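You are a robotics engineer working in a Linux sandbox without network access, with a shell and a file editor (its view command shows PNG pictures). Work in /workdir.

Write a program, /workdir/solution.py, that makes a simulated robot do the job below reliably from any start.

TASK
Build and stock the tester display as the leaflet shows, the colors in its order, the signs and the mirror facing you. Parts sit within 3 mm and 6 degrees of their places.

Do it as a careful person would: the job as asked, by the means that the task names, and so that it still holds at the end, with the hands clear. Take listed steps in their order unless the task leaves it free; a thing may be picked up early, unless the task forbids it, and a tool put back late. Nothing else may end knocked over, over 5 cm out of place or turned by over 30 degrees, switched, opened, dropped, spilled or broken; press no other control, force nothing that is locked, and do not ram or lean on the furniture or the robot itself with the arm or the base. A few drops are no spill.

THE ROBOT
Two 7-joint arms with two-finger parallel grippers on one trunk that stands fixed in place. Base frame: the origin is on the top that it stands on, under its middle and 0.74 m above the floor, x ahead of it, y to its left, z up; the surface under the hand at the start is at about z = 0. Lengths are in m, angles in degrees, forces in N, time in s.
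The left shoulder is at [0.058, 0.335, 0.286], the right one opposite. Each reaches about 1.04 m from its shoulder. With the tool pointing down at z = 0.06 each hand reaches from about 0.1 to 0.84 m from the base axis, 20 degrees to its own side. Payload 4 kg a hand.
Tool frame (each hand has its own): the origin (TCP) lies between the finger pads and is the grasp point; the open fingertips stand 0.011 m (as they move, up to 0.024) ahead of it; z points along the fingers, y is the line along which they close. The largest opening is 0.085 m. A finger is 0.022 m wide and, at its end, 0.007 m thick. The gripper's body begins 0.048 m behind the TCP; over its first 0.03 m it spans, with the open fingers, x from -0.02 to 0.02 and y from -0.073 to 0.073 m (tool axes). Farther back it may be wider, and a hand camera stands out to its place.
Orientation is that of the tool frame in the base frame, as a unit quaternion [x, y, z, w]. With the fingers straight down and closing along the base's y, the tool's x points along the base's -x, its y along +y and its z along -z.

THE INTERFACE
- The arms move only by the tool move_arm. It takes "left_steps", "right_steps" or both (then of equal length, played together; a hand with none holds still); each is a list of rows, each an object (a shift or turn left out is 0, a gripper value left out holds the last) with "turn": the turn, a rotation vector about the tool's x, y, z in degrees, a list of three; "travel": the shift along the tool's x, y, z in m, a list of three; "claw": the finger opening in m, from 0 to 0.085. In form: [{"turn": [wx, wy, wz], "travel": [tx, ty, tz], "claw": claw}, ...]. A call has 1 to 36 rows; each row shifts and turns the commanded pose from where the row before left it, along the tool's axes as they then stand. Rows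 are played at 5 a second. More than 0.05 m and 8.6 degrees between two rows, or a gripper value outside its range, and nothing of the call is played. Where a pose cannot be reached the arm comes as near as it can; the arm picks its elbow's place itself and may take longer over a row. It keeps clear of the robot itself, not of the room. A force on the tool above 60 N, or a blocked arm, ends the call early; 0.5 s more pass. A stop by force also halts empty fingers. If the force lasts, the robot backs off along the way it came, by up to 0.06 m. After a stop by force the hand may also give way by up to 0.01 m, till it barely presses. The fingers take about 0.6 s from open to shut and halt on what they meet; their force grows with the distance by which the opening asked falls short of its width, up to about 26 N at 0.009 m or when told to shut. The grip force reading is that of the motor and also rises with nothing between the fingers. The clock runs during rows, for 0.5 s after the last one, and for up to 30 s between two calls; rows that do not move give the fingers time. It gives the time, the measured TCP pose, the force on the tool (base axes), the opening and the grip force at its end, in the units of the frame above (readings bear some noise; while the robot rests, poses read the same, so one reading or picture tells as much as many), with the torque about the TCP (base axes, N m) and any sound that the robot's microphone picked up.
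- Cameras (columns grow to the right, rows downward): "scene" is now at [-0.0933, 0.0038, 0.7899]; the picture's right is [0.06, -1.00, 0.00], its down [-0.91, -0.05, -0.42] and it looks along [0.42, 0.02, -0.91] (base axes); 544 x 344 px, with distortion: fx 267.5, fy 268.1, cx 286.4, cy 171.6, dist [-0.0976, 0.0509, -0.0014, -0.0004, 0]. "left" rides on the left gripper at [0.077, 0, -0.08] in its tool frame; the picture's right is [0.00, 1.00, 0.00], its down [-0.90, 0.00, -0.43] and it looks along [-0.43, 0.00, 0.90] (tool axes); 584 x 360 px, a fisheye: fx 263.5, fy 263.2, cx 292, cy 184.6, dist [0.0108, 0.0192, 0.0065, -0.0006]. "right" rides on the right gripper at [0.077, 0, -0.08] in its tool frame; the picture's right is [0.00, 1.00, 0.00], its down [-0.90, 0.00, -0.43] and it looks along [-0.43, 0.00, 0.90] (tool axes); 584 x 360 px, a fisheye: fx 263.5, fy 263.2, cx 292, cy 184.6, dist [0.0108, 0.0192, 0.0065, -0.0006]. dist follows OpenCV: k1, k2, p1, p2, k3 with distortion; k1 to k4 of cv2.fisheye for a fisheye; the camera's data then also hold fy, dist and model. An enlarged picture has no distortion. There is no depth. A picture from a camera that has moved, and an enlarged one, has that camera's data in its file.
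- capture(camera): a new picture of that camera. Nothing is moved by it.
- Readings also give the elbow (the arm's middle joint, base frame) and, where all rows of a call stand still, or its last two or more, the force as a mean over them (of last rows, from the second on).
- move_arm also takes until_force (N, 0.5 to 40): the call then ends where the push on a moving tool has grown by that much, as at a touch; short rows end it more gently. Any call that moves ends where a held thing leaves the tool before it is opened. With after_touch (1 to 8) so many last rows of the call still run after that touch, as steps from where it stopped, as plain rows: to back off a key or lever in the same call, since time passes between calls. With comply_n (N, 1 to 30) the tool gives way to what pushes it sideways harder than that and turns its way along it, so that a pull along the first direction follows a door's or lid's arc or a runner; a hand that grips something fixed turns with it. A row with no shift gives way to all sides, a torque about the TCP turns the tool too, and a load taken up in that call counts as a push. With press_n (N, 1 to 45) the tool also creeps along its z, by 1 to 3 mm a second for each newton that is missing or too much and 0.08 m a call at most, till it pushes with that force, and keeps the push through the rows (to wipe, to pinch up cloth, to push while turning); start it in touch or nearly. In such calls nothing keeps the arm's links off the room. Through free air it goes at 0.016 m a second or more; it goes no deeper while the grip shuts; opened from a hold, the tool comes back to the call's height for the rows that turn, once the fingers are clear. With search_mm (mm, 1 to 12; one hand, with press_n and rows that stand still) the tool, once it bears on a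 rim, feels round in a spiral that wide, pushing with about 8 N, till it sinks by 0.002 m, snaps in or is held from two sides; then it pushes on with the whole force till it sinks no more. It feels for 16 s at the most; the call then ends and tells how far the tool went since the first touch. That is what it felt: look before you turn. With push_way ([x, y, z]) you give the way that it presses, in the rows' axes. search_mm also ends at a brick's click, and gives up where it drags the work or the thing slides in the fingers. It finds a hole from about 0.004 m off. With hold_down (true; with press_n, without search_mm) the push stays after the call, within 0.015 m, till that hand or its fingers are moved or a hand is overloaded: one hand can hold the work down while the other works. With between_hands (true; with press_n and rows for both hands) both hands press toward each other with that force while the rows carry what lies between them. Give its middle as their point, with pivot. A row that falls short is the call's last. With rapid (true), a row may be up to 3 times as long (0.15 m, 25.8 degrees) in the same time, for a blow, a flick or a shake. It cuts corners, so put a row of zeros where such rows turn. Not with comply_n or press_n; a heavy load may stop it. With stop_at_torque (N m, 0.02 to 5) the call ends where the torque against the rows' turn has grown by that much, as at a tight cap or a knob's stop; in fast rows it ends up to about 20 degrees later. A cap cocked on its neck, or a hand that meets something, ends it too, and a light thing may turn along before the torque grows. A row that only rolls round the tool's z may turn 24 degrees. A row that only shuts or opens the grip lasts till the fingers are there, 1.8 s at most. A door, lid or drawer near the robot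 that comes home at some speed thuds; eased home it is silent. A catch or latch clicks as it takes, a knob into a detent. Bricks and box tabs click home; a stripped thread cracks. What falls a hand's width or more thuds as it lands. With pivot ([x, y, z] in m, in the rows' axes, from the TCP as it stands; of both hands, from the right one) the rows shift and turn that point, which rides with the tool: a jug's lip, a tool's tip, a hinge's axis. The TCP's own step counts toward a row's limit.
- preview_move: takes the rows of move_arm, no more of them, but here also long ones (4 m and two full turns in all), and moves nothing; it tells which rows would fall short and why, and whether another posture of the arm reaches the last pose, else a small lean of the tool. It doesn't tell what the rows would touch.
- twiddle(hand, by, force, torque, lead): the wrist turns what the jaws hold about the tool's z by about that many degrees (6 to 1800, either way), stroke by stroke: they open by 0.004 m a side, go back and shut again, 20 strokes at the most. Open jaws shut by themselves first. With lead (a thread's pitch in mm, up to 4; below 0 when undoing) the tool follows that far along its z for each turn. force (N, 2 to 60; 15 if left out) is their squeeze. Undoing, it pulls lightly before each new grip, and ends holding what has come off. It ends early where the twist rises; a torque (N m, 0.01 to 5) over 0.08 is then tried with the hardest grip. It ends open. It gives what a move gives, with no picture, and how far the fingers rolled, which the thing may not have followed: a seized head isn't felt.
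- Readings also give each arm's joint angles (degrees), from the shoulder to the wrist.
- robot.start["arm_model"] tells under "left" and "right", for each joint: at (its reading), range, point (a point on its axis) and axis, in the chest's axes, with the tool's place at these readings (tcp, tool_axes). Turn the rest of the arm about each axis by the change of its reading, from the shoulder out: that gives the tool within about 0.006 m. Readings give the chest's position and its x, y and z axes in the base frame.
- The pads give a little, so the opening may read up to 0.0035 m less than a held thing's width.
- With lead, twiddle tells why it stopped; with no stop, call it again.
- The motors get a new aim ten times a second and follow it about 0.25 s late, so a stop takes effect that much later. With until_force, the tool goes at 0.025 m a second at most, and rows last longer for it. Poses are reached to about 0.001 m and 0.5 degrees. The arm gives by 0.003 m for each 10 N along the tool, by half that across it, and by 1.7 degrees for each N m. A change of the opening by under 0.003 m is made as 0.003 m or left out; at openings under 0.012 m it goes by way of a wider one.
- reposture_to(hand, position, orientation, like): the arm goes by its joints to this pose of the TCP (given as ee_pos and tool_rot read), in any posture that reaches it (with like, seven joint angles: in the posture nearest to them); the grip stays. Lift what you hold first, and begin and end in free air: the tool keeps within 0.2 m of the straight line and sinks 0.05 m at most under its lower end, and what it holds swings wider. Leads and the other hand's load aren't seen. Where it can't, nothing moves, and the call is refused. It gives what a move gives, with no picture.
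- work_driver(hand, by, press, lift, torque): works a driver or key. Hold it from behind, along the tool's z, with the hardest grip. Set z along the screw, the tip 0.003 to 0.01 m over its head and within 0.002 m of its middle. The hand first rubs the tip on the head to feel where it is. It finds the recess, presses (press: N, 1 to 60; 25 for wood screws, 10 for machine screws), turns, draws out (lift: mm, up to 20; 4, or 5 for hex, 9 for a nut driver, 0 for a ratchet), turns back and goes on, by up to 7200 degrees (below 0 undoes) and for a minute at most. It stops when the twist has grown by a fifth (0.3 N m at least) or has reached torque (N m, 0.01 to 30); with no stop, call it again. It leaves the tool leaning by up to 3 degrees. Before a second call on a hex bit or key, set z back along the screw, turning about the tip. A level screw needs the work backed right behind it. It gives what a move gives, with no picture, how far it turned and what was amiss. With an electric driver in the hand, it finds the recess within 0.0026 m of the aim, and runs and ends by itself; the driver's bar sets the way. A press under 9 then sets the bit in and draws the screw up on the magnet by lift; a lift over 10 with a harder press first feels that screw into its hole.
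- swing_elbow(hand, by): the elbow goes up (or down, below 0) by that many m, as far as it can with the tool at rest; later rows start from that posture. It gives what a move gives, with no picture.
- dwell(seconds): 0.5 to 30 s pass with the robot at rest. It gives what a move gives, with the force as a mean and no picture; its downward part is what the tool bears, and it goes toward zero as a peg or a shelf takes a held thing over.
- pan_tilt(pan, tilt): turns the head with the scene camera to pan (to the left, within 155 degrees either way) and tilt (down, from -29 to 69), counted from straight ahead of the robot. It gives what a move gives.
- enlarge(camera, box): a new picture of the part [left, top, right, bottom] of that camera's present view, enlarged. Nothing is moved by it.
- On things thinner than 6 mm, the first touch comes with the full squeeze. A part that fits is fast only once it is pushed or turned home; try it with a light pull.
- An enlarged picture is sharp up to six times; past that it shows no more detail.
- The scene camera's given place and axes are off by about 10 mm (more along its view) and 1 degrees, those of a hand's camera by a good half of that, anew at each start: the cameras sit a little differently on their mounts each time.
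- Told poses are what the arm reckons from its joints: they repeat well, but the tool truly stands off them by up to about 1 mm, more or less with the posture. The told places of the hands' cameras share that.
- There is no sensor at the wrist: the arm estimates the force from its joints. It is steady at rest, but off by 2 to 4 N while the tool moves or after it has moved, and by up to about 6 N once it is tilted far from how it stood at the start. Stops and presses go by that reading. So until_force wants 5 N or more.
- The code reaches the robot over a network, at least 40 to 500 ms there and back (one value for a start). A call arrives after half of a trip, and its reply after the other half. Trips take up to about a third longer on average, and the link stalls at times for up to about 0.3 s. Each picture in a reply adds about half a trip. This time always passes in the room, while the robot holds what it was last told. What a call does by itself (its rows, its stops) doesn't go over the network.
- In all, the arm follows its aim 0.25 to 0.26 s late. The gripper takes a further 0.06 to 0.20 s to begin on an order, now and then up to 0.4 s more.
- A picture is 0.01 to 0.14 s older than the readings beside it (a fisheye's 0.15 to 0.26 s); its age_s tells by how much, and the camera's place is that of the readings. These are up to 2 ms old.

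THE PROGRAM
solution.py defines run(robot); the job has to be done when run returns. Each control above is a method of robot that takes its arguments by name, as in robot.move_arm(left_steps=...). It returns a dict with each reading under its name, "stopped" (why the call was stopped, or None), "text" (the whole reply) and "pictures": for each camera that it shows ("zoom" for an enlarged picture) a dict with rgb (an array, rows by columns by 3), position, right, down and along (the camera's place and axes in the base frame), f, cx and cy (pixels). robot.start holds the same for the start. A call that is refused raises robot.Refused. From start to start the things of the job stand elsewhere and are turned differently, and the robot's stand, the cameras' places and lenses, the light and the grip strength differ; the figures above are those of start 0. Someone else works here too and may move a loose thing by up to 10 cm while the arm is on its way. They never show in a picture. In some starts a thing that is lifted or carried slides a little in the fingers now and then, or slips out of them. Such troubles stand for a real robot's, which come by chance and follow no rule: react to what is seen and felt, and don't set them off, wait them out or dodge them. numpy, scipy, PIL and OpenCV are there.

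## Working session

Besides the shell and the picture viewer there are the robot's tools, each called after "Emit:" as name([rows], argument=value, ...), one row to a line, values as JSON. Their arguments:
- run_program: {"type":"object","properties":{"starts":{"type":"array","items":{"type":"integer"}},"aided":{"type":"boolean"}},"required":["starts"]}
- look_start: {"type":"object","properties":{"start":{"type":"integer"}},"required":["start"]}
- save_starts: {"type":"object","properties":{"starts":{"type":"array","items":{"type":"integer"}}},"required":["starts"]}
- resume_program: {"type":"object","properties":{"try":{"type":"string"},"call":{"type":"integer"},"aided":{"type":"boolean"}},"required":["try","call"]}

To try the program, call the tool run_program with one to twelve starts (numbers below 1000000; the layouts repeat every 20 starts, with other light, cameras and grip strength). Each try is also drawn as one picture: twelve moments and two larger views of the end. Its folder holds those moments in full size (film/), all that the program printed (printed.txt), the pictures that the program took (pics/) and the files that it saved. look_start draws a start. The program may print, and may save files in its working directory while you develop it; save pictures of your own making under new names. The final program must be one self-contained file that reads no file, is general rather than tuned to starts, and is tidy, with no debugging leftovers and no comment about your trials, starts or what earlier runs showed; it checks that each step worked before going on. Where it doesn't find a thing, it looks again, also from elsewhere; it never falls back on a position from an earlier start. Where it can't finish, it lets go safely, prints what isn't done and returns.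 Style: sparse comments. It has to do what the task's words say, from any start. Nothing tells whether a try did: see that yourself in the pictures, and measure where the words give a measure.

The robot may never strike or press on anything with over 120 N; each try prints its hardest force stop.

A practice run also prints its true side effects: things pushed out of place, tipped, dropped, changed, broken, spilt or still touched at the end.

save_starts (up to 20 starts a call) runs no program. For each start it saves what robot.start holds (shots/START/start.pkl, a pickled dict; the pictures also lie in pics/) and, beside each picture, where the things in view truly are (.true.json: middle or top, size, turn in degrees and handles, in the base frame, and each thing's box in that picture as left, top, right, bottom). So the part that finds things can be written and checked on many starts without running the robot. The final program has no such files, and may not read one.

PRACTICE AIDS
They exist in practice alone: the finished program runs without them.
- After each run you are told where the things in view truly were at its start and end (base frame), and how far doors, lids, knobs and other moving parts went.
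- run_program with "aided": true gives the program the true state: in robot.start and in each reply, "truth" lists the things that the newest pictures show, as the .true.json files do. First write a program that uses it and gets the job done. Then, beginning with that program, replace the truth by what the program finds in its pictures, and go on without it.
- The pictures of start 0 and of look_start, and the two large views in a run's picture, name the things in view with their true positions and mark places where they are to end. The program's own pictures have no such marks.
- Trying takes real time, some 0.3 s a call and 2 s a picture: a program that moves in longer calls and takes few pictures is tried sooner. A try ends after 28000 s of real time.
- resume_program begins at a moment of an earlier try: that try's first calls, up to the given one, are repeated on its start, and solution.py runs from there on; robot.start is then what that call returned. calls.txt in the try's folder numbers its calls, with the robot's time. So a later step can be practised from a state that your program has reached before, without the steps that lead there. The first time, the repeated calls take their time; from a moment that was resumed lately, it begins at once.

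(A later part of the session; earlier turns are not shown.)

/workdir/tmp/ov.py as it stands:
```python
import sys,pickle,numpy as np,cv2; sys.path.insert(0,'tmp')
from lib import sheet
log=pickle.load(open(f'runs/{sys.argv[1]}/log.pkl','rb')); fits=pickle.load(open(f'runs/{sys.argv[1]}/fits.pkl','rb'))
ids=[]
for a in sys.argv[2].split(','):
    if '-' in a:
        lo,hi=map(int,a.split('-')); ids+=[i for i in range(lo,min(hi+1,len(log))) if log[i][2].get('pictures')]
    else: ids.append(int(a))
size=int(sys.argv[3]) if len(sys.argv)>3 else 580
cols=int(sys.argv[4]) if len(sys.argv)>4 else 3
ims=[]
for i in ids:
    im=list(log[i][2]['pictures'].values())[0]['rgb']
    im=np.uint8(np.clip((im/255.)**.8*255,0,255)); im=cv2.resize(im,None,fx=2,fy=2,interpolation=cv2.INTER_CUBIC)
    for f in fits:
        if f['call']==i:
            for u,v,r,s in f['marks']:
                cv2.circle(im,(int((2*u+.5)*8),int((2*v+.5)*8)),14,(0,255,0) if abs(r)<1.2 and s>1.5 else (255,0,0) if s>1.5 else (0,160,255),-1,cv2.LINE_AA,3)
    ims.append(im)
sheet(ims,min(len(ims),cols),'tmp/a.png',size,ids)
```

```bash
cd /workdir; head -c 29000 src/d_job.py
```

```text
# ---------------------------------------------------------------- the job

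CRUISE = 0.27
APPROACH = 75 * MM
HOVER = 16 * MM
TOUCH, BUMP, PUSH = 6.0, 9.0, 12.0   # N


def viewpoint(hand, target, distance, yaw, tip):
    """A hand's pose from which target lies ahead of the fingers in its picture."""
    pose = turn(Z, yaw) @ turn(Y, tip + 180)
    sight = pose[:3, :3] @ np.array([-np.sin(14 * DEG), 0, np.cos(14 * DEG)])
    return frame(target - distance * sight - carry(pose, hand.mount[:3, 3])) @ pose


def raised(pose, height):
    return shift(z=max(0.0, height - pose[2, 3])) @ pose


class Job:
    def __init__(self, robot):
        self.link = Link(robot)
        self.scene = Camera(self.link, 'scene')
        self.hands = {name: Hand(self.link, name) for name in ('left', 'right')}
        self.parts = kit()
        self.plinth = Plinth('plinth', 0, 0, 0)

    def things(self, *without):
        """All that has a known place, as shapes with their poses."""
        return [(part.shape, part.pose) for part in (self.plinth, *self.parts)
                if part.pose is not None and part not in without]

    # ---- getting about

    def room(self, tool, opening, things, load=None):
        """The least gap between a hand, with its load, and the things."""
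        fingers = gripper(round(opening / MM))
        gap = carry(tool, np.vstack([fingers.hull, WRIST.hull]))[:, 2].min()
        for skin, pose in [(shape.skin, pose) for shape, pose in things] + [(BODY, np.eye(4))]:
            points = carry(inv(tool) @ pose, skin)
            points = points[np.hypot(points[:, 0], points[:, 1]) < 0.2]
            gap = min(gap, fingers.gap_to(points), WRIST.gap_to(points))
            if load:
                gap = min(gap, load[0].gap_to(carry(inv(load[1]), points)))
        return gap

    def way(self, hand, start, goal, part=None, hold=None):
        """Up, across and down, as low as the things allow."""
        things, load, height = self.things(part), None, CRUISE
        opening = part.width if part else 0.085
        if part:
            load = part.shape, hold
            height = 0.05 + max(pose[2, 3] - carry(pose @ hold, part.shape.hull)[:, 2].min()
                                for pose in (start, goal))
        while True:
            across = hand.across(raised(start, height), raised(goal, height))
            if height > 0.4 or all((pose[2, 3] >= CRUISE or hand.posture(pose)[3] < JOINT_LIMITS[3] - 2)
                                   and self.room(pose, opening, things, load) > 14 * MM
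                                   for pose in trace(across, 0.02, 10)):
                return [*across, goal]
            height += 0.015

    def travel(self, hand, goal, claw=None):
        path = self.way(hand, hand.pose, goal, hand.held, hand.hold)
        direct = hand.reaches(*path)
        if not direct or (hand.awry and not hand.held):
            note('  reposture', hand.name, hand.reading('joint angles'), show(goal))
            height = path[0][2, 3] + 0.04
            hand.move(raised(hand.pose, height))
            if not hand.reposture(raised(goal, height)) and not direct:
                hand.reposture(raised(self.rest_pose(hand), height))
            path = self.way(hand, hand.pose, goal, hand.held, hand.hold)
        hand.go(*path, claw=claw)

    def rest_pose(self, hand):
        return shift(0.36, 0.45 * hand.side, 0.32) @ turn(Z, 60 * hand.side) @ turn(Y, 180)

    def park(self, hand):
        if np.linalg.norm(hand.pose[:3, 3] - self.rest_pose(hand)[:3, 3]) > 0.02:
            self.travel(hand, self.rest_pose(hand))

    def clear_for(self, hand):
        for other in self.hands.values():
            if other is not hand:
                self.park(other)

    # ---- first looks

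    def sight_slots(self, camera, near, span):
        """A picture of the plinth, its pose as that picture shows it, and the share of edges met."""
        picture = camera.look(carry(near, Plinth.shape.hull), span)
        pose, _ = sweep(picture, Plinth.slots, spun(near, range(-6, 7)), patch(span, 2 * MM), 2 * MM)
        return picture, *settle(picture, [Plinth.slots], pose, spread(10, 10, 10, 2, 2, 2),
                                reaches=(12, 8, 5, 3, 2))

    def find_plinth(self):
        """The bare plinth as the scene camera sees it, or failing that a hand's camera."""
        for camera in (self.scene, self.scene, *self.hands.values()):
            if camera is not self.scene:
                self.clear_for(camera)
                self.travel(camera, viewpoint(camera, np.array([0.3, 0, 0]), 0.5, 0, 10))
            picture = camera.capture()
            near, _ = sweep(picture, Plinth.shape, spun(shift(0.35), range(-45, 46, 3)),
                            patch(0.35, 6 * MM), 6 * MM,
                            allowed=on_colour(picture, Plinth.mask, Plinth.marks))
            picture, pose, share = self.sight_slots(camera, near, 0.03)
            note('plinth', camera.name, share, show(near), show(pose))
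            if share > 0.7:
                return shift(*near[:2, 3]) @ turn(Z, heading(pose))
        raise Trouble('the plinth was not found')

    def plinth_views(self, hand):
        """Pictures of the plinth from several sides, each with the plinth's pose in the camera."""
        span = 0.07
        for yaw, tip in ((0, 15), (0, -15), (80, -15), (40, 15), (80, 5), (0, 0), (-30, 0)):
            view = viewpoint(hand, self.plinth.pose[:3, 3], 0.37, yaw * hand.side, tip)
            if hand.strain(view) == np.inf:
                continue
            try:
                self.travel(hand, view)
            except Trouble:
                continue
            picture, pose, share = self.sight_slots(hand, self.plinth.pose, span)
            note(hand.name, 'view', yaw, tip, share)
            if share > 0.8:
                self.plinth.pose, span = shift(*pose[:2, 3]) @ turn(Z, heading(pose)), 0.025
                yield picture, inv(picture.pose) @ pose

    def calibrate(self, hand):
        """Finds how the hand's camera sits on its mount, and with that the plinth's true place."""
        views = list(itertools.islice(self.plinth_views(hand), 4))
        if len(views) < 3:
            raise Trouble(f'the {hand.name} camera could not make out the plinth')
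        sigma = np.r_[spread(8, 8, 8, 1, 1, 1), spread(30, 30, 0.3, 0.05, 0.05, 5)]
        hull = Plinth.shape.hull

        def posed(picture, x):
            return inv(picture.told @ nudge(x[:6])) @ self.plinth.pose @ nudge(x[6:])

        def misses(x):
            return np.concatenate([(carry(posed(picture, x), hull) - carry(seen, hull)).ravel() / MM
                                   for picture, seen in views] + [x / sigma])

        first = least_squares(misses, np.zeros(12), x_scale=sigma).x
        terms = [(picture, Plinth.slots,
                  lambda x, p=picture, i=12 + 6 * n: nudge(x[i:i + 6]) @ posed(p, first + x[:12]), ())
                 for n, (picture, _) in enumerate(views)]
        arm_error = np.tile(spread(0.25, 0.25, 0.25, 0.03, 0.03, 0.03), len(views))
        x, share = fit(terms, np.r_[sigma, arm_error], (6, 3, 2))
        x = first + x[:12]
        note(hand.name, share, show(nudge(x[:6])), show(level(self.plinth.pose @ nudge(x[6:]))))
        if share < 0.8:
            raise Trouble(f'the views of the {hand.name} camera do not agree')
        hand.correction = nudge(x[:6])
        self.plinth.pose = level(self.plinth.pose @ nudge(x[6:]))

    def calibrate_scene(self):
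        picture, pose, share = self.sight_slots(self.scene, self.plinth.pose, 0.07)
        if share > 0.7:
            self.scene.correction = inv(picture.told) @ self.plinth.pose @ inv(pose) @ picture.pose
        note('scene', share, show(self.scene.correction))

    def leaflet_views(self):
        for y in (0.22, 0.0, 0.44, -0.22):
            region = corners((0.15, y - 0.25, 0), (0.35, y + 0.25, 0.15))
            yield self.scene.look(carry(self.plinth.pose, region), 0)
        for y in (0.2, 0.35, 0.0, -0.2):
            hand = self.hands['left' if y >= 0 else 'right']
            middle = carry(self.plinth.pose, (0.27, y, 0.1))
            self.clear_for(hand)
            self.travel(hand, viewpoint(hand, middle, 0.42, 0, -25))
            yield hand.look(middle + corners((-0.06, -0.2, -0.1), (0.06, 0.2, 0.1)), 0)

    def read_order(self):
        hues = next(filter(None, map(read_leaflet, self.leaflet_views())), None)
        if hues is None:
            raise Trouble('the leaflet could not be read')
        rounds = sorted((p for p in self.parts if isinstance(p, Round)),
                        key=lambda p: (-p.seat[0, 3], -p.seat[1, 3]))
        for part, hue in zip(rounds, hues):
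            part.paint(hue)
        note('hues', np.round(hues))

    def views(self):
        """Pictures of the table, each with the middle of what it shows."""
        x, y = self.plinth.pose[:2, 3]
        self.clear_for(None)
        for around in ((x, y + 0.28), (x, y - 0.29), (0.1, -0.1)):
            region = np.vstack([corners((-0.18, -0.2, 0), (0.18, 0.2, 0.06)), (0.12, 0, 0.22)])
            yield self.scene.look(carry(shift(*around), region), 0), around
        for around in ((0.12, -0.1), (x, y - 0.29), (0.12, 0.15), (x, y + 0.28)):
            hand = self.hands['left' if around[1] > y else 'right']
            self.clear_for(hand)
            try:
                self.travel(hand, viewpoint(hand, np.r_[around, 0], 0.45, 0, 25 if around[0] < 0.25 else 5))
            except Trouble:
                continue
            yield hand.look(carry(shift(*around), corners((-0.2, -0.2, 0), (0.2, 0.2, 0))), 0), around

    def survey(self, wanted):
        """Looks over the table till the wanted parts are found."""
        waiting = sorted((p for p in self.parts if not p.fitted), key=lambda p: p.mask is None)
        for picture, around in self.views():
            for part in list(waiting):
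                centre, span = around, 0.2
                if part.mask is None:
                    if self.parts[-1].pose is None:
                        continue
                    centre, span = carry(self.parts[-1].pose, (-0.07, 0, 0)), 0.09
                pose, share, score = spot(picture, part, centre, span, self.things(*waiting))
                if share > 0.55:
                    part.pose = pose
                    waiting.remove(part)
                    note('  found', part.name, round(score, 2), round(share, 2), show(pose))
            if not set(wanted) & set(waiting):
                return

    # ---- handling

    def seat_of(self, part):
        """Where the part belongs, going by the things that carry it."""
        carriers = self.carriers(part)
        if len(carriers) == 1:
            return carriers[0].pose @ inv(carriers[0].seat) @ part.seat
        left, right = (carry(side.pose @ inv(side.seat), (part.seat[0, 3], side.seat[1, 3], part.seat[2, 3]))
                       for side in carriers)
        across = unit(left - right)
        back = unit(np.cross(across, Z))
        return frame((left + right) / 2, np.c_[back, across, np.cross(back, across)])

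    def carriers(self, part):
        return [p for p in (self.plinth, *self.parts) if p.name in part.stands_on]

    def choices(self, part, goals):
        """Hands and grips with room and reach both where the part is and at a goal, the best first."""
        def strain(hand, tool):
            if carry(inv(self.plinth.pose), wrist_of(tool))[0] > 0.24:
                return np.inf
            return max(hand.strain(tool), hand.strain(raised(tool, CRUISE)))

        things, queue = self.things(part), []
        poses = [part.pose @ turn(Z, spin) for spin in part.spins]
        for (awkward, grip), hand in itertools.product(part.grips(), self.hands.values()):
            starts = [(strain(hand, pose @ grip), pose) for pose in poses]
            for goal in goals if any(here < np.inf for here, _ in starts) else ():
                cost = awkward + 4 * (hand.name != part.hand) + strain(hand, goal @ grip)
                gap = self.room(goal @ grip, part.width + 8 * MM, things) if cost < np.inf else 0
                for here, pose in starts if gap > MM else ():
                    twist = abs((heading(pose @ grip) - heading(goal @ grip) + 180) % 360 - 180)
                    total = cost + max(0, 4 - gap / MM) + here + twist / 200
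                    if total < np.inf:
                        queue.append((total, len(queue), False, hand, pose, grip, goal))
        heapq.heapify(queue)
        while queue:
            cost, index, checked, hand, pose, grip, goal = heapq.heappop(queue)
            if any(np.linalg.norm(wrist_of(pose @ grip) - point) < 0.04 for point in part.barred):
                continue
            if checked:
                yield hand, pose, grip, goal
                continue
            gap = min(self.room(pose @ grip @ shift(z=-back), part.width + part.room, things)
                      for back in (0, APPROACH))
            if gap > 2 * MM:
                heapq.heappush(queue, (cost + max(0, 7 - gap / MM), index, True, hand, pose, grip, goal))

    def choose(self, part, goals):
        """Brings a hand over the part, for the best grip that the arm can play through."""
        for hand, pose, grip, goal in itertools.islice(self.choices(part, goals), 6):
            tool, hover = pose @ grip, goal @ shift(z=part.depth + HOVER) @ grip
            near, lifted = tool @ shift(z=-APPROACH), shift(z=part.sunk + 0.02) @ tool
            note('  grip', hand.name, 'yaw', round(heading(tool) % 360 - 180), round(heading(hover) % 360 - 180), 'lean', round(180 - lean(tool)), hand.posture(tool).round(), hand.posture(goal @ grip).round())
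            self.clear_for(hand)
            try:
                self.travel(hand, raised(near, CRUISE), claw=min(part.width + part.room, 0.085))
                if hand.awry:
                    hand.reposture(hand.pose)
                if hand.reaches(near, tool, *self.way(hand, lifted, hover, part, inv(grip)), goal @ grip):
                    part.pose = pose
                    return hand, grip, goal
            except Trouble as trouble:
                note('TROUBLE in choose', trouble)
            part.barred.append(wrist_of(tool))
        raise Trouble(f'the {part.name} is out of reach')

    def bare_spot(self, part):
        """The freest place behind the plinth, where a part can be taken anew."""
        self.clear_for(None)
        spots = [self.plinth.pose @ shift(0.16, y) for y in np.arange(-0.12, 0.13, 0.03)]
        picture = self.scene.look([spot[:3, 3] for spot in spots], 0.06)

        def clutter(spot):
            at = picture.pixels(carry(spot, patch(0.04, 2 * MM)))
            return picture.sample(picture.cue(bright), at).std()
        return min(spots, key=clutter)

    def check_on(self, hand, part, span):
        """Looks at a waiting part again and makes sure that it is still about there."""
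        picture = hand.look(carry(part.pose, part.shape.hull), span + 3 * MM)
        others = self.things(part)
        turns = (0,) if isinstance(part, Round) else np.arange(-4, 4.1, 1)
        pose, score = sweep(picture, part.showing[0], spun(part.pose, turns), patch(span, MM), MM, others, crop=True)
        pose, share = settle(picture, part.showing, pose,
                             spread(2, 2, 0.7, *part.wobble), others, reaches=(8, 4, 3, 2))
        note('  look', round(score, 2), round(share, 2), show(pose))
        if share < 0.45:
            raise Trouble(f'the {part.name} is not where it was')
        part.pose = pose

    def pick(self, hand, part, grip):
        self.check_on(hand, part, 15 * MM)
        if hand.pose[2, 3] - part.pose[2, 3] > part.touch[2] + APPROACH + 0.04:
            hand.go(part.pose @ grip @ shift(z=-APPROACH), until_force=BUMP)
            self.check_on(hand, part, 8 * MM)
        hand.go(part.pose @ grip @ shift(z=-0.03), until_force=BUMP)
        self.check_on(hand, part, 4 * MM)
        hand.go(part.pose @ grip, pace=5 * MM, until_force=BUMP)
        hand.claw(0)
        note('  width', hand.opening / MM, hand.reading('joint angles'))
        if not -3.5 * MM < hand.opening - part.width < 3 * MM:
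            hand.claw(part.width + part.room)
            raise Trouble(f'the fingers missed the {part.name}')
        hold = inv(hand.pose) @ part.pose
        hand.held, hand.hold, part.home, part.pose = part, hold, part.pose, None
        hand.go(shift(z=part.sunk + 0.02) @ hand.pose, pace=8 * MM)
        self.gauge(hand)

    def gauge(self, hand):
        """Measures how the part lies in the fingers, where it may have slid."""
        part = hand.held
        pictures = [hand.look(carry(hand.pose @ hand.hold, points), 8 * MM)
                    for points in (part.shape.hull, *part.details)]
        tool = hand.tool_at(pictures[0])
        pose, share = in_fingers(pictures, part, tool, hand.hold)
        note('  hold', round(share, 2), show(inv(tool) @ pose @ inv(hand.hold)))
        hand.hold = inv(tool) @ pose

    def sight(self, hand, part):
        """Measures what carries the held part, from over its seat."""
        built = [self.plinth] + [p for p in self.parts if p.fitted]
        carriers, seat = self.carriers(part), self.seat_of(part)
        pictures = [hand.look(carry(seat @ shift(z=part.depth), points))
                    for points in (corners((-0.07, -0.11, 0), (0.07, 0.11, 0)), *part.details)]
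        load = [(part.shape, hand.tool_at(pictures[0]) @ hand.hold)]
        members = [(shape, p.pose, self.things(p) + load)
                   for p in (carriers if len(carriers) == 1 else built)
                   for shape in (*p.landmarks(pictures[0].pose[:3, 3]), *part.guides)]
        move, share = max((settle_together(pictures, members, seat, spread(2, 2, 0.7, 0.2, 0.2, 0.4), reaches)
                           for reaches in ((10, 6, 3, 2), (30, 18, 10, 6, 3, 2))), key=lambda found: found[1])
        note('  sight', round(share, 2), show(inv(seat) @ move @ seat))
        if share > 0.5:
            for p in built:
                p.pose = move @ p.pose

    def line_up(self, hand, goal):
        """Brings the part's feet over the goal as closely as the aim's steps allow."""
        part = hand.held
        steps = np.array(list(itertools.product(*[range(-n, n + 1) for n in (3, 3, 2, 2, 2, 1)])))
        turns = Rotation.from_rotvec(steps[:, 3:] * AIM_STEP[3:]).as_matrix()
        for attempt in range(6):
            tool = hand.pose
            held = tool @ hand.hold
            feet = (carry(held, part.feet) - tool[:3, 3]) @ turns.transpose(0, 2, 1)
            feet = carry(inv(goal), feet + (tool[:3, 3] + steps[:, :3] * MM)[:, None]) - part.feet
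            miss = np.abs(feet[..., :2]).max((1, 2))
            slant = np.linalg.norm(np.cross(turns @ held[:3, 2], goal[:3, 2]), axis=1)
            cost = miss + 0.6 * slant * part.depth + 0.1 * np.abs(feet[..., 2]).max(1)
            cost += 0.02 * MM * np.count_nonzero(steps, axis=1)
            best = cost.argmin()
            note('  line', show(inv(goal) @ held), steps[best], round(miss[best] / MM, 2))
            now = len(steps) // 2
            if best == now or cost[now] < part.play * (0.6 + 0.08 * attempt):
                break
            hand.step(steps[best])

    def ease_in(self, hand, seat):
        """Lowers the part under a force limit, feeling for the opening if it meets the rim.
        Tells whether it went home."""
        depth = hand.held.depth

        def height():
            return (inv(seat) @ hand.pose @ hand.hold)[2, 3]

        def lower(limit):
            stopped = hand.move(shift(z=-height() - depth / 3 - MM) @ hand.pose, pace=MM, until_force=limit)
            note('  down', bool(stopped), show(inv(seat) @ hand.pose @ hand.hold), hand.reading('contact_force'))

        lower(TOUCH)
        if depth / 5 < height() < depth - 2 * MM:
            lower(PUSH)
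        if depth / 2 < height() < depth + 1.5 * MM:
            hand.play([{}] * 5, press_n=8, search_mm=3, push_way=(-hand.pose[2, :3]).tolist())
            note('  search', show(inv(seat) @ hand.pose @ hand.hold))
        return -depth / 3 < height() < depth / 5

    def let_go(self, hand):
        part = hand.held
        part.pose, hand.held = hand.pose @ hand.hold, None
        hand.claw(part.width + 8 * MM)
        hand.move(hand.pose @ shift(z=-0.05), pace=0.01)

    def set_down(self, hand, place):
        """Stands the held part on a place other than its seat."""
        part = hand.held
        above = place @ shift(z=part.sunk + 8 * MM)
        self.travel(hand, shift(z=HOVER) @ above @ inv(hand.hold))
        self.gauge(hand)
        hand.go(above @ inv(hand.hold), pace=5 * MM, until_force=BUMP)
        self.line_up(hand, above)
        hand.move(shift(z=-part.sunk - 14 * MM) @ hand.pose, pace=MM, until_force=TOUCH)
        note('  set down', show(inv(place) @ hand.pose @ hand.hold))
        self.let_go(hand)

    def insert(self, hand, part):
        def hover():
            return self.seat_of(part) @ shift(*part.aside, part.depth + HOVER) @ inv(hand.hold)

        self.travel(hand, hover())
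        for _ in range(4):
            self.gauge(hand)
            self.sight(hand, part)
            seat = self.seat_of(part)
            above = seat @ shift(z=part.depth + part.headroom)
            if not hand.move(above @ inv(hand.hold), pace=5 * MM, until_force=TOUCH):
                self.line_up(hand, above)
                if self.ease_in(hand, seat):
                    return self.let_go(hand)
            hand.move(raised(hand.pose, hover()[2, 3]), hover(), pace=4 * MM, until_force=2 * BUMP)
        raise Trouble(f'the {part.name} would not go in')

    def inspect(self, hand, part):
        """Looks whether a part that was let go sits in its place."""
        seat, others = self.seat_of(part), self.things(part)
        picture = hand.look(carry(seat, part.shape.hull), 6 * MM)
        sigma = spread(1, 1, 1.5, 1, 1, part.wobble[2])
        part.pose, share = max((settle(picture, part.shapes, start, sigma, others, reaches=reaches)
                                for start in (seat, part.pose) for reaches in ((8, 4, 2), (24, 12, 6, 3, 2))),
                               key=lambda found: found[1])
        off = inv(seat) @ part.pose
        note('  seated', round(share, 2), show(off))
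        if share < 0.4 or lean(off) > 5 or np.abs(carry(off, part.middle) - part.middle).max() > 3 * MM:
            raise Trouble(f'the {part.name} does not sit right')
        part.fitted = True

    # ---- the whole job

    def prepare(self):
        for hand in self.hands.values():
            x, y, _ = hand.pose[:3, 3]
            hand.move(frame((min(x, 0.4), y, 0.32), hand.pose[:3, :3]))
        for hand in self.hands.values():
            hand.reposture(self.rest_pose(hand))
        self.clear_for(None)
        self.plinth.pose = self.find_plinth()
        for hand in self.hands.values():
            self.clear_for(hand)
            self.calibrate(hand)
        self.clear_for(None)
        self.calibrate_scene()
        self.read_order()
        self.survey(self.parts)

    def install(self, part):
        if part.stands_free and not any(self.choices(part, [self.seat_of(part)])):
            hand, grip, spot = self.choose(part, spun(self.bare_spot(part), range(0, 360, 30)))
            self.pick(hand, part, grip)
            self.set_down(hand, spot)
        hand, grip, _ = self.choose(part, [self.seat_of(part)])
        self.pick(hand, part, grip)
        self.insert(hand, part)
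        self.inspect(hand, part)

    def free_hands(self):
        """Puts back what is still held."""
        for hand in self.hands.values():
            if hand.held:
                try:
                    self.set_down(hand, hand.held.home)
                except Dropped:
                    hand.held = None
                except Trouble:
                    hand.move(shift(z=-0.1) @ hand.pose, pace=2 * MM, until_force=TOUCH)
                    self.let_go(hand)

    def persist(self, part):
        for attempt in range(4):
            try:
                if attempt or part.pose is None:
                    self.survey([part])
                if part.pose is None:
                    raise Trouble(f'the {part.name} was not found')
                return self.install(part)
            except Dropped as trouble:
                note('DROPPED', trouble)
                for hand in self.hands.values():
                    if hand.held:
                        hand.held = None
                        hand.capture()
                self.scene.capture()
                self.clear_for(None)
                self.scene.capture()
                self.scene.look(carry(self.plinth.pose, Plinth.shape.hull), 0.08)
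            except Trouble as trouble:
                note('TROUBLE', trouble)
                self.free_hands()

    def build(self):
        for part in self.parts:
            if not part.fitted and all(p is self.plinth or p.fitted for p in self.carriers(part)):
                self.persist(part)
        self.clear_for(None)

    def run(self):
        try:
            self.prepare()
            self.build()
        except Trouble as trouble:
            print(f'Stopped: {trouble}.')
        missing = [part.name for part in self.parts if not part.fitted]
        print(f'Not done: {", ".join(missing)}.' if missing else 'The display is complete.')


def run(robot):
    Job(robot).run()
```

```bash
cd /workdir; tail -c +29001 src/d_job.py; cat src/z_dev.py; cat tmp/ed.py
```

```text
import pickle as _pickle
np.set_printoptions(precision=2, suppress=True, linewidth=200)
_NOTES = []
def note(*a):
    _NOTES.append(' '.join(map(str, a)))
def show(pose):
    return offset_of(pose) / spread(1, 1, 1, 1, 1, 1)
class _Spy:
    def __init__(s, robot):
        s._r, s.start, s.Refused, s.log = robot, robot.start, robot.Refused, [('start', {}, robot.start)]
    def __getattr__(s, name):
        def f(**k):
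            r = getattr(s._r, name)(**k)
            s.log.append((name, k, r))
            for p in r.get('pictures', {}).values(): p['call'] = len(s.log) - 1
            if r.get('stopped'): note('   [%d] stopped:' % (len(s.log) - 1), r['stopped'][:70])
            if 'leant' in r['text']: note('   [%d] LEANT' % (len(s.log) - 1))
            snd = [l for l in r['text'].split('\n') if 'sound' in l or 'heard' in l or 'microphone' in l]
            if snd: note('   [%d]' % (len(s.log) - 1), snd)
            return r
        return f
_fits = []
_settle = settle_together
def settle_together(ps, members, pivot, sigma, reaches):
    got = _settle(ps, members, pivot, sigma, reaches)
    for p in ps:
        old = [f for f in _fits[-3:] if f['call'] == p.data.get('call')]
        if old and old[-1]['share'] >= got[1]: continue
        marks = []
        for shape, pose, blockers in members:
            seen = inv(p.pose) @ got[0] @ pose
            pts, found, normals, strength = p.find_edges(shape, seen, 3, blockers)
            at = p.image_of(carry(seen, pts))
            marks.append(np.c_[at, ((at - found) * normals).sum(1), strength])
        _fits[-3:] = [f for f in _fits[-3:] if f['call'] != p.data.get('call')]
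        _fits.append(dict(call=p.data.get('call'), marks=np.vstack(marks), before=members[0][1], after=got[0] @ members[0][1], share=got[1],
                          correction=inv(p.told) @ p.pose, tool=[b[1] for b in p.blockers]))
    return got
_states = {}
def _state(job):
    cams = [job.scene, *job.hands.values()]
    return dict(parts=[{k: copy.deepcopy(v) for k, v in vars(p).items() if k not in ('shape', 'mask', 'outline')} for p in (job.plinth, *job.parts)],
                cams=[dict(correction=c.correction, balance=c.balance, mounts=getattr(c, 'mounts', [])[-9:],
                           lens={**c.lens, 'rgb': c.lens['rgb'].shape}) for c in cams],
                held=[(job.parts.index(h.held) if h.held else None, h.hold) for h in job.hands.values()])
def _restore(spy, st):
    spy.start = dict(st['now'], **spy.start)
    spy.start['pictures'] = {n: {**c['lens'], 'rgb': np.full(c['lens']['rgb'], 99, np.uint8)} for n, c in zip(('scene', 'left', 'right'), st['cams'])}
    job = Job(spy)
    for p, d in zip((job.plinth, *job.parts), st['parts']):
        vars(p).update(d)
        if 'hue' in d: p.paint(d['hue'])
    for c, d in zip([job.scene, *job.hands.values()], st['cams']):
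        c.correction, c.balance, c.mounts = d['correction'], d['balance'], d['mounts']
    for h, (i, hold) in zip(job.hands.values(), st['held']):
        h.held, h.hold = (None if i is None else job.parts[i]), hold
    return job
def _marked(name):
    inner = getattr(Job, name)
    def outer(job, *a):
        n = len(job.link.robot.log) - 1
        _states[n + _BASE[0]] = dict(_state(job), now={k: v for k, v in job.link.now.items() if k not in ('pictures', 'truth')})
        note('==' if name == 'persist' else '  --', name.replace('persist', 'install'), [x.name for x in a if hasattr(x, 'name')], 'after call', n + _BASE[0], 'log', n, 'wall %d cpu %d sim %d' % (_time.time() - _T0, _time.process_time(), job.link.now['time']))
        return inner(job, *a)
    setattr(Job, name, outer)
import time as _time
_T0, _BASE = _time.time(), [0]
for _n in ('persist', 'insert'): _marked(_n)
_run = run
def run(robot):
    spy = _Spy(robot)
    try:
        if 'RESUME' in globals():
            _BASE[0] = RESUME[1]
            job = _restore(spy, _pickle.load(open('/workdir/runs/%s/states.pkl' % RESUME[0], 'rb'))[RESUME[1]])
            resumed(job) if 'resumed' in globals() else job.build()
        else:
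            _run(spy)
    finally:
        print('END wall %d cpu %d' % (_time.time() - _T0, _time.process_time()))
        open('notes.txt', 'w').write('\n'.join(_NOTES) + '\n')
        _pickle.dump(spy.log, open('log.pkl', 'wb'))
        _pickle.dump(_fits, open('fits.pkl', 'wb'))
        _pickle.dump(_states, open('states.pkl', 'wb'))
def sub(path, old, new, count=1):
    s=open(path).read()
    assert old in s, (path, old)
    open(path,'w').write(s.replace(old,new,count))
def cut(path, a, b, new):
    s=open(path).read()
    i=s.index(a); k=s.index(b,i) if b else len(s)
    open(path,'w').write(s[:i]+new+s[k:])
A,B,C,L,J,D=[f'/workdir/src/{n}.py' for n in ('a_geom','b_parts','c_arm','c_look','d_job','z_dev')]
```

```bash
cd /workdir; python tmp/ov.py 018_start56 210,211 2>&1 | tail -5; cp tmp/a.png tmp/a1.png; python tmp/ov.py 018_start52 206 | tail; grep -n -A28 "install \['tester 3'\]" runs/018_start56/notes.txt; grep -n -A28 "install \['tester 3'\]" runs/018_start52/notes.txt
```

```text
134:== install ['tester 3'] after call 194 log 194 wall 485 cpu 22 sim 350
135-  grip right yaw -45 -90 lean 20 [-45.  35. -57. 140.  22.  34. 106.] [ 13.  32. -60. 116.  36.  32.  -3.]
136-  look 0.9 0.98 [ 235.68 -276.38    4.06    0.     -0.02   45.  ]
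137-  look 0.91 1.0 [ 234.92 -277.31    5.33   -0.14   -0.05   45.  ]
138-  look 0.83 0.72 [ 234.91 -276.89    5.46    0.24   -0.21   45.  ]
139-  width 20.099999999999998 [-48.6  38.4 -59.8 139.2  29.   35.7 100.6]
140-  hold 0.84 [ 0.68 -0.46 -0.27 -0.18 -0.06 -0.  ]
141-  -- insert ['right', 'tester 3'] after call 207 log 207 wall 518 cpu 24 sim 375
142-  hold 0.72 [-0.15 -0.13  0.18 -0.05  0.02 -0.  ]
143-  sight 0.93 [ 1.85  0.8   2.03  0.19 -0.    0.01]
144-  line [-0.65  0.64 -0.6   0.06  0.16  0.02] [ 0  0  1 -1 -1  0] 0.01
145-  line [ 0.21  0.42  0.46 -0.34 -0.42  0.09] [ 1 -1  0  1  2  0] 0.1
146-  line [-0.28 -0.61  0.83  0.25  0.48  0.08] [-1  0 -1  1 -2  0] 0.04
147-  line [ 0.92 -0.3  -0.07  0.48 -0.58  0.06] [-1  1  0 -1  0 -1] 0.05
148-  line [-0.58  0.47 -0.31  0.15 -0.62 -0.69] [ 2 -1  0  1  2  0] 0.13
149-  line [-0.2  -0.38 -0.34  0.57  0.62 -0.72] [-1  1  0 -1 -2  1] 0.07
150-   [219] stopped: stopped in row 16 (right hand): the force on the tool changed by as mu
151-  down True [ 0.01  1.01  1.99  0.15 -0.54 -0.18] [ 2.2 -1.2  4.3]
152-  seated 0.6 [-0.11  0.77  0.43  0.47 -0.64 -0.18]
153-== install ['tester 2'] after call 222 log 222 wall 556 cpu 25 sim 399
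154-  grip right yaw -90 -90 lean 0 [  7.  33. -59. 135.  50.  38. -15.] [ 42.  43. -44.  82.  31.  67.  -0.]
155-  reposture right [ -77.3  -28.6 -106.2  113.7  -54.6   58.2   87. ] [ 235.16 -120.86  270.    127.27  127.27   -0.02]
156-  look 0.88 0.8 [ 233.06 -119.71    4.74    0.36    0.09    0.  ]
157-  look 0.86 0.87 [ 233.48 -119.34    5.37    0.54    0.02    0.  ]
158-  look 0.87 0.89 [ 233.5  -119.46    5.22    0.65   -0.01    0.  ]
159-  width 20.099999999999998 [  9.   32.5 -55.6 135.2  50.   35.4 -13.9]
160-  hold 0.86 [-0.11 -0.62  0.36 -0.62 -0.13  0.  ]
161-  -- insert ['right', 'tester 2'] after call 236 log 236 wall 588 cpu 27 sim 427
162-  hold 0.82 [ 0.27  0.14 -0.4   0.17 -0.14  0.  ]
124:== install ['tester 3'] after call 183 log 183 wall 428 cpu 22 sim 301
125-  grip right yaw -60 -91 lean 20 [-58.  35. -56. 139.  22.  34. 105.] [  1.  31. -61. 117.  30.  32.  13.]
126-  look 0.91 1.0 [ 257.89 -319.99    4.45   -0.11   -0.1    30.  ]
127-  look 0.89 0.89 [ 258.32 -319.94    4.99   -0.43   -0.01   30.  ]
128-  look 0.83 0.85 [ 257.99 -319.42    4.93   -0.1     0.25   30.  ]
129-  width 19.7 [-60.2  39.1 -59.  136.8  28.7  36.8  98.9]
130-  hold 0.75 [-0.96  0.17  1.68  0.28  0.26  0.  ]
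131-  -- insert ['right', 'tester 3'] after call 196 log 196 wall 461 cpu 24 sim 326
132-  hold 0.84 [ 1.02  0.   -1.49  0.08 -0.18  0.  ]
133-  sight 0.97 [-0.19 -0.23 -0.02 -0.01  0.    0.07]
134-  line [-0.03 -0.59  0.42 -0.34 -0.15  0.16] [0 0 0 1 0 0] 0.07
135-  line [-0.04  0.06  0.27  0.23 -0.21  0.07] [0 0 0 0 0 0] 0.06
136-   [203] stopped: stopped in row 18 (right hand): the force on the tool changed by as mu
137-  down True [ 0.27  1.17  0.67  0.23 -0.21  0.07] [-1.1  0.5  1.1]
138-  seated 0.93 [ 0.72 -6.03  0.46 -4.82 -0.07  0.07]
139-== install ['tester 2'] after call 206 log 206 wall 491 cpu 25 sim 344
140-  grip right yaw -90 -90 lean 0 [ -3.  32. -61. 138.  51.  37.  -8.] [ 33.  41. -46.  87.  31.  65.   5.]
141-  look 0.88 0.92 [ 257.44 -162.92    4.68    0.35    0.04   -0.  ]
142-  look 0.89 0.89 [ 257.75 -162.48    4.99    0.48   -0.02    0.  ]
143-  look 0.85 0.9 [ 257.41 -162.18    4.44    0.56    0.01    0.  ]
144-  width 20.0 [ -1.2  30.9 -54.9 137.9  50.8  32.9  -5.2]
145-  hold 0.89 [ 0.01 -0.31 -0.09 -0.32  0.12 -0.  ]
146-  -- insert ['right', 'tester 2'] after call 219 log 219 wall 518 cpu 27 sim 366
147-  hold 0.91 [-0.03 -0.04  0.06 -0.01 -0.   -0.  ]
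148-  sight 0.97 [-0.5   0.27 -0.01 -0.03 -0.01  0.01]
149-  line [-0.44 -0.64 -0.22 -0.24  0.27 -0.22] [1 0 0 1 1 0] 0.11
150-  line [ 0.02  0.12 -0.22  0.33  0.68 -0.22] [0 0 0 0 0 0] 0.12
151-   [226] stopped: stopped in row 18 (right hand): the force on the tool changed by as mu
152-  down True [ 0.12  1.14  0.38  0.33  0.68 -0.22] [-0.3  0.3  0.8]
```

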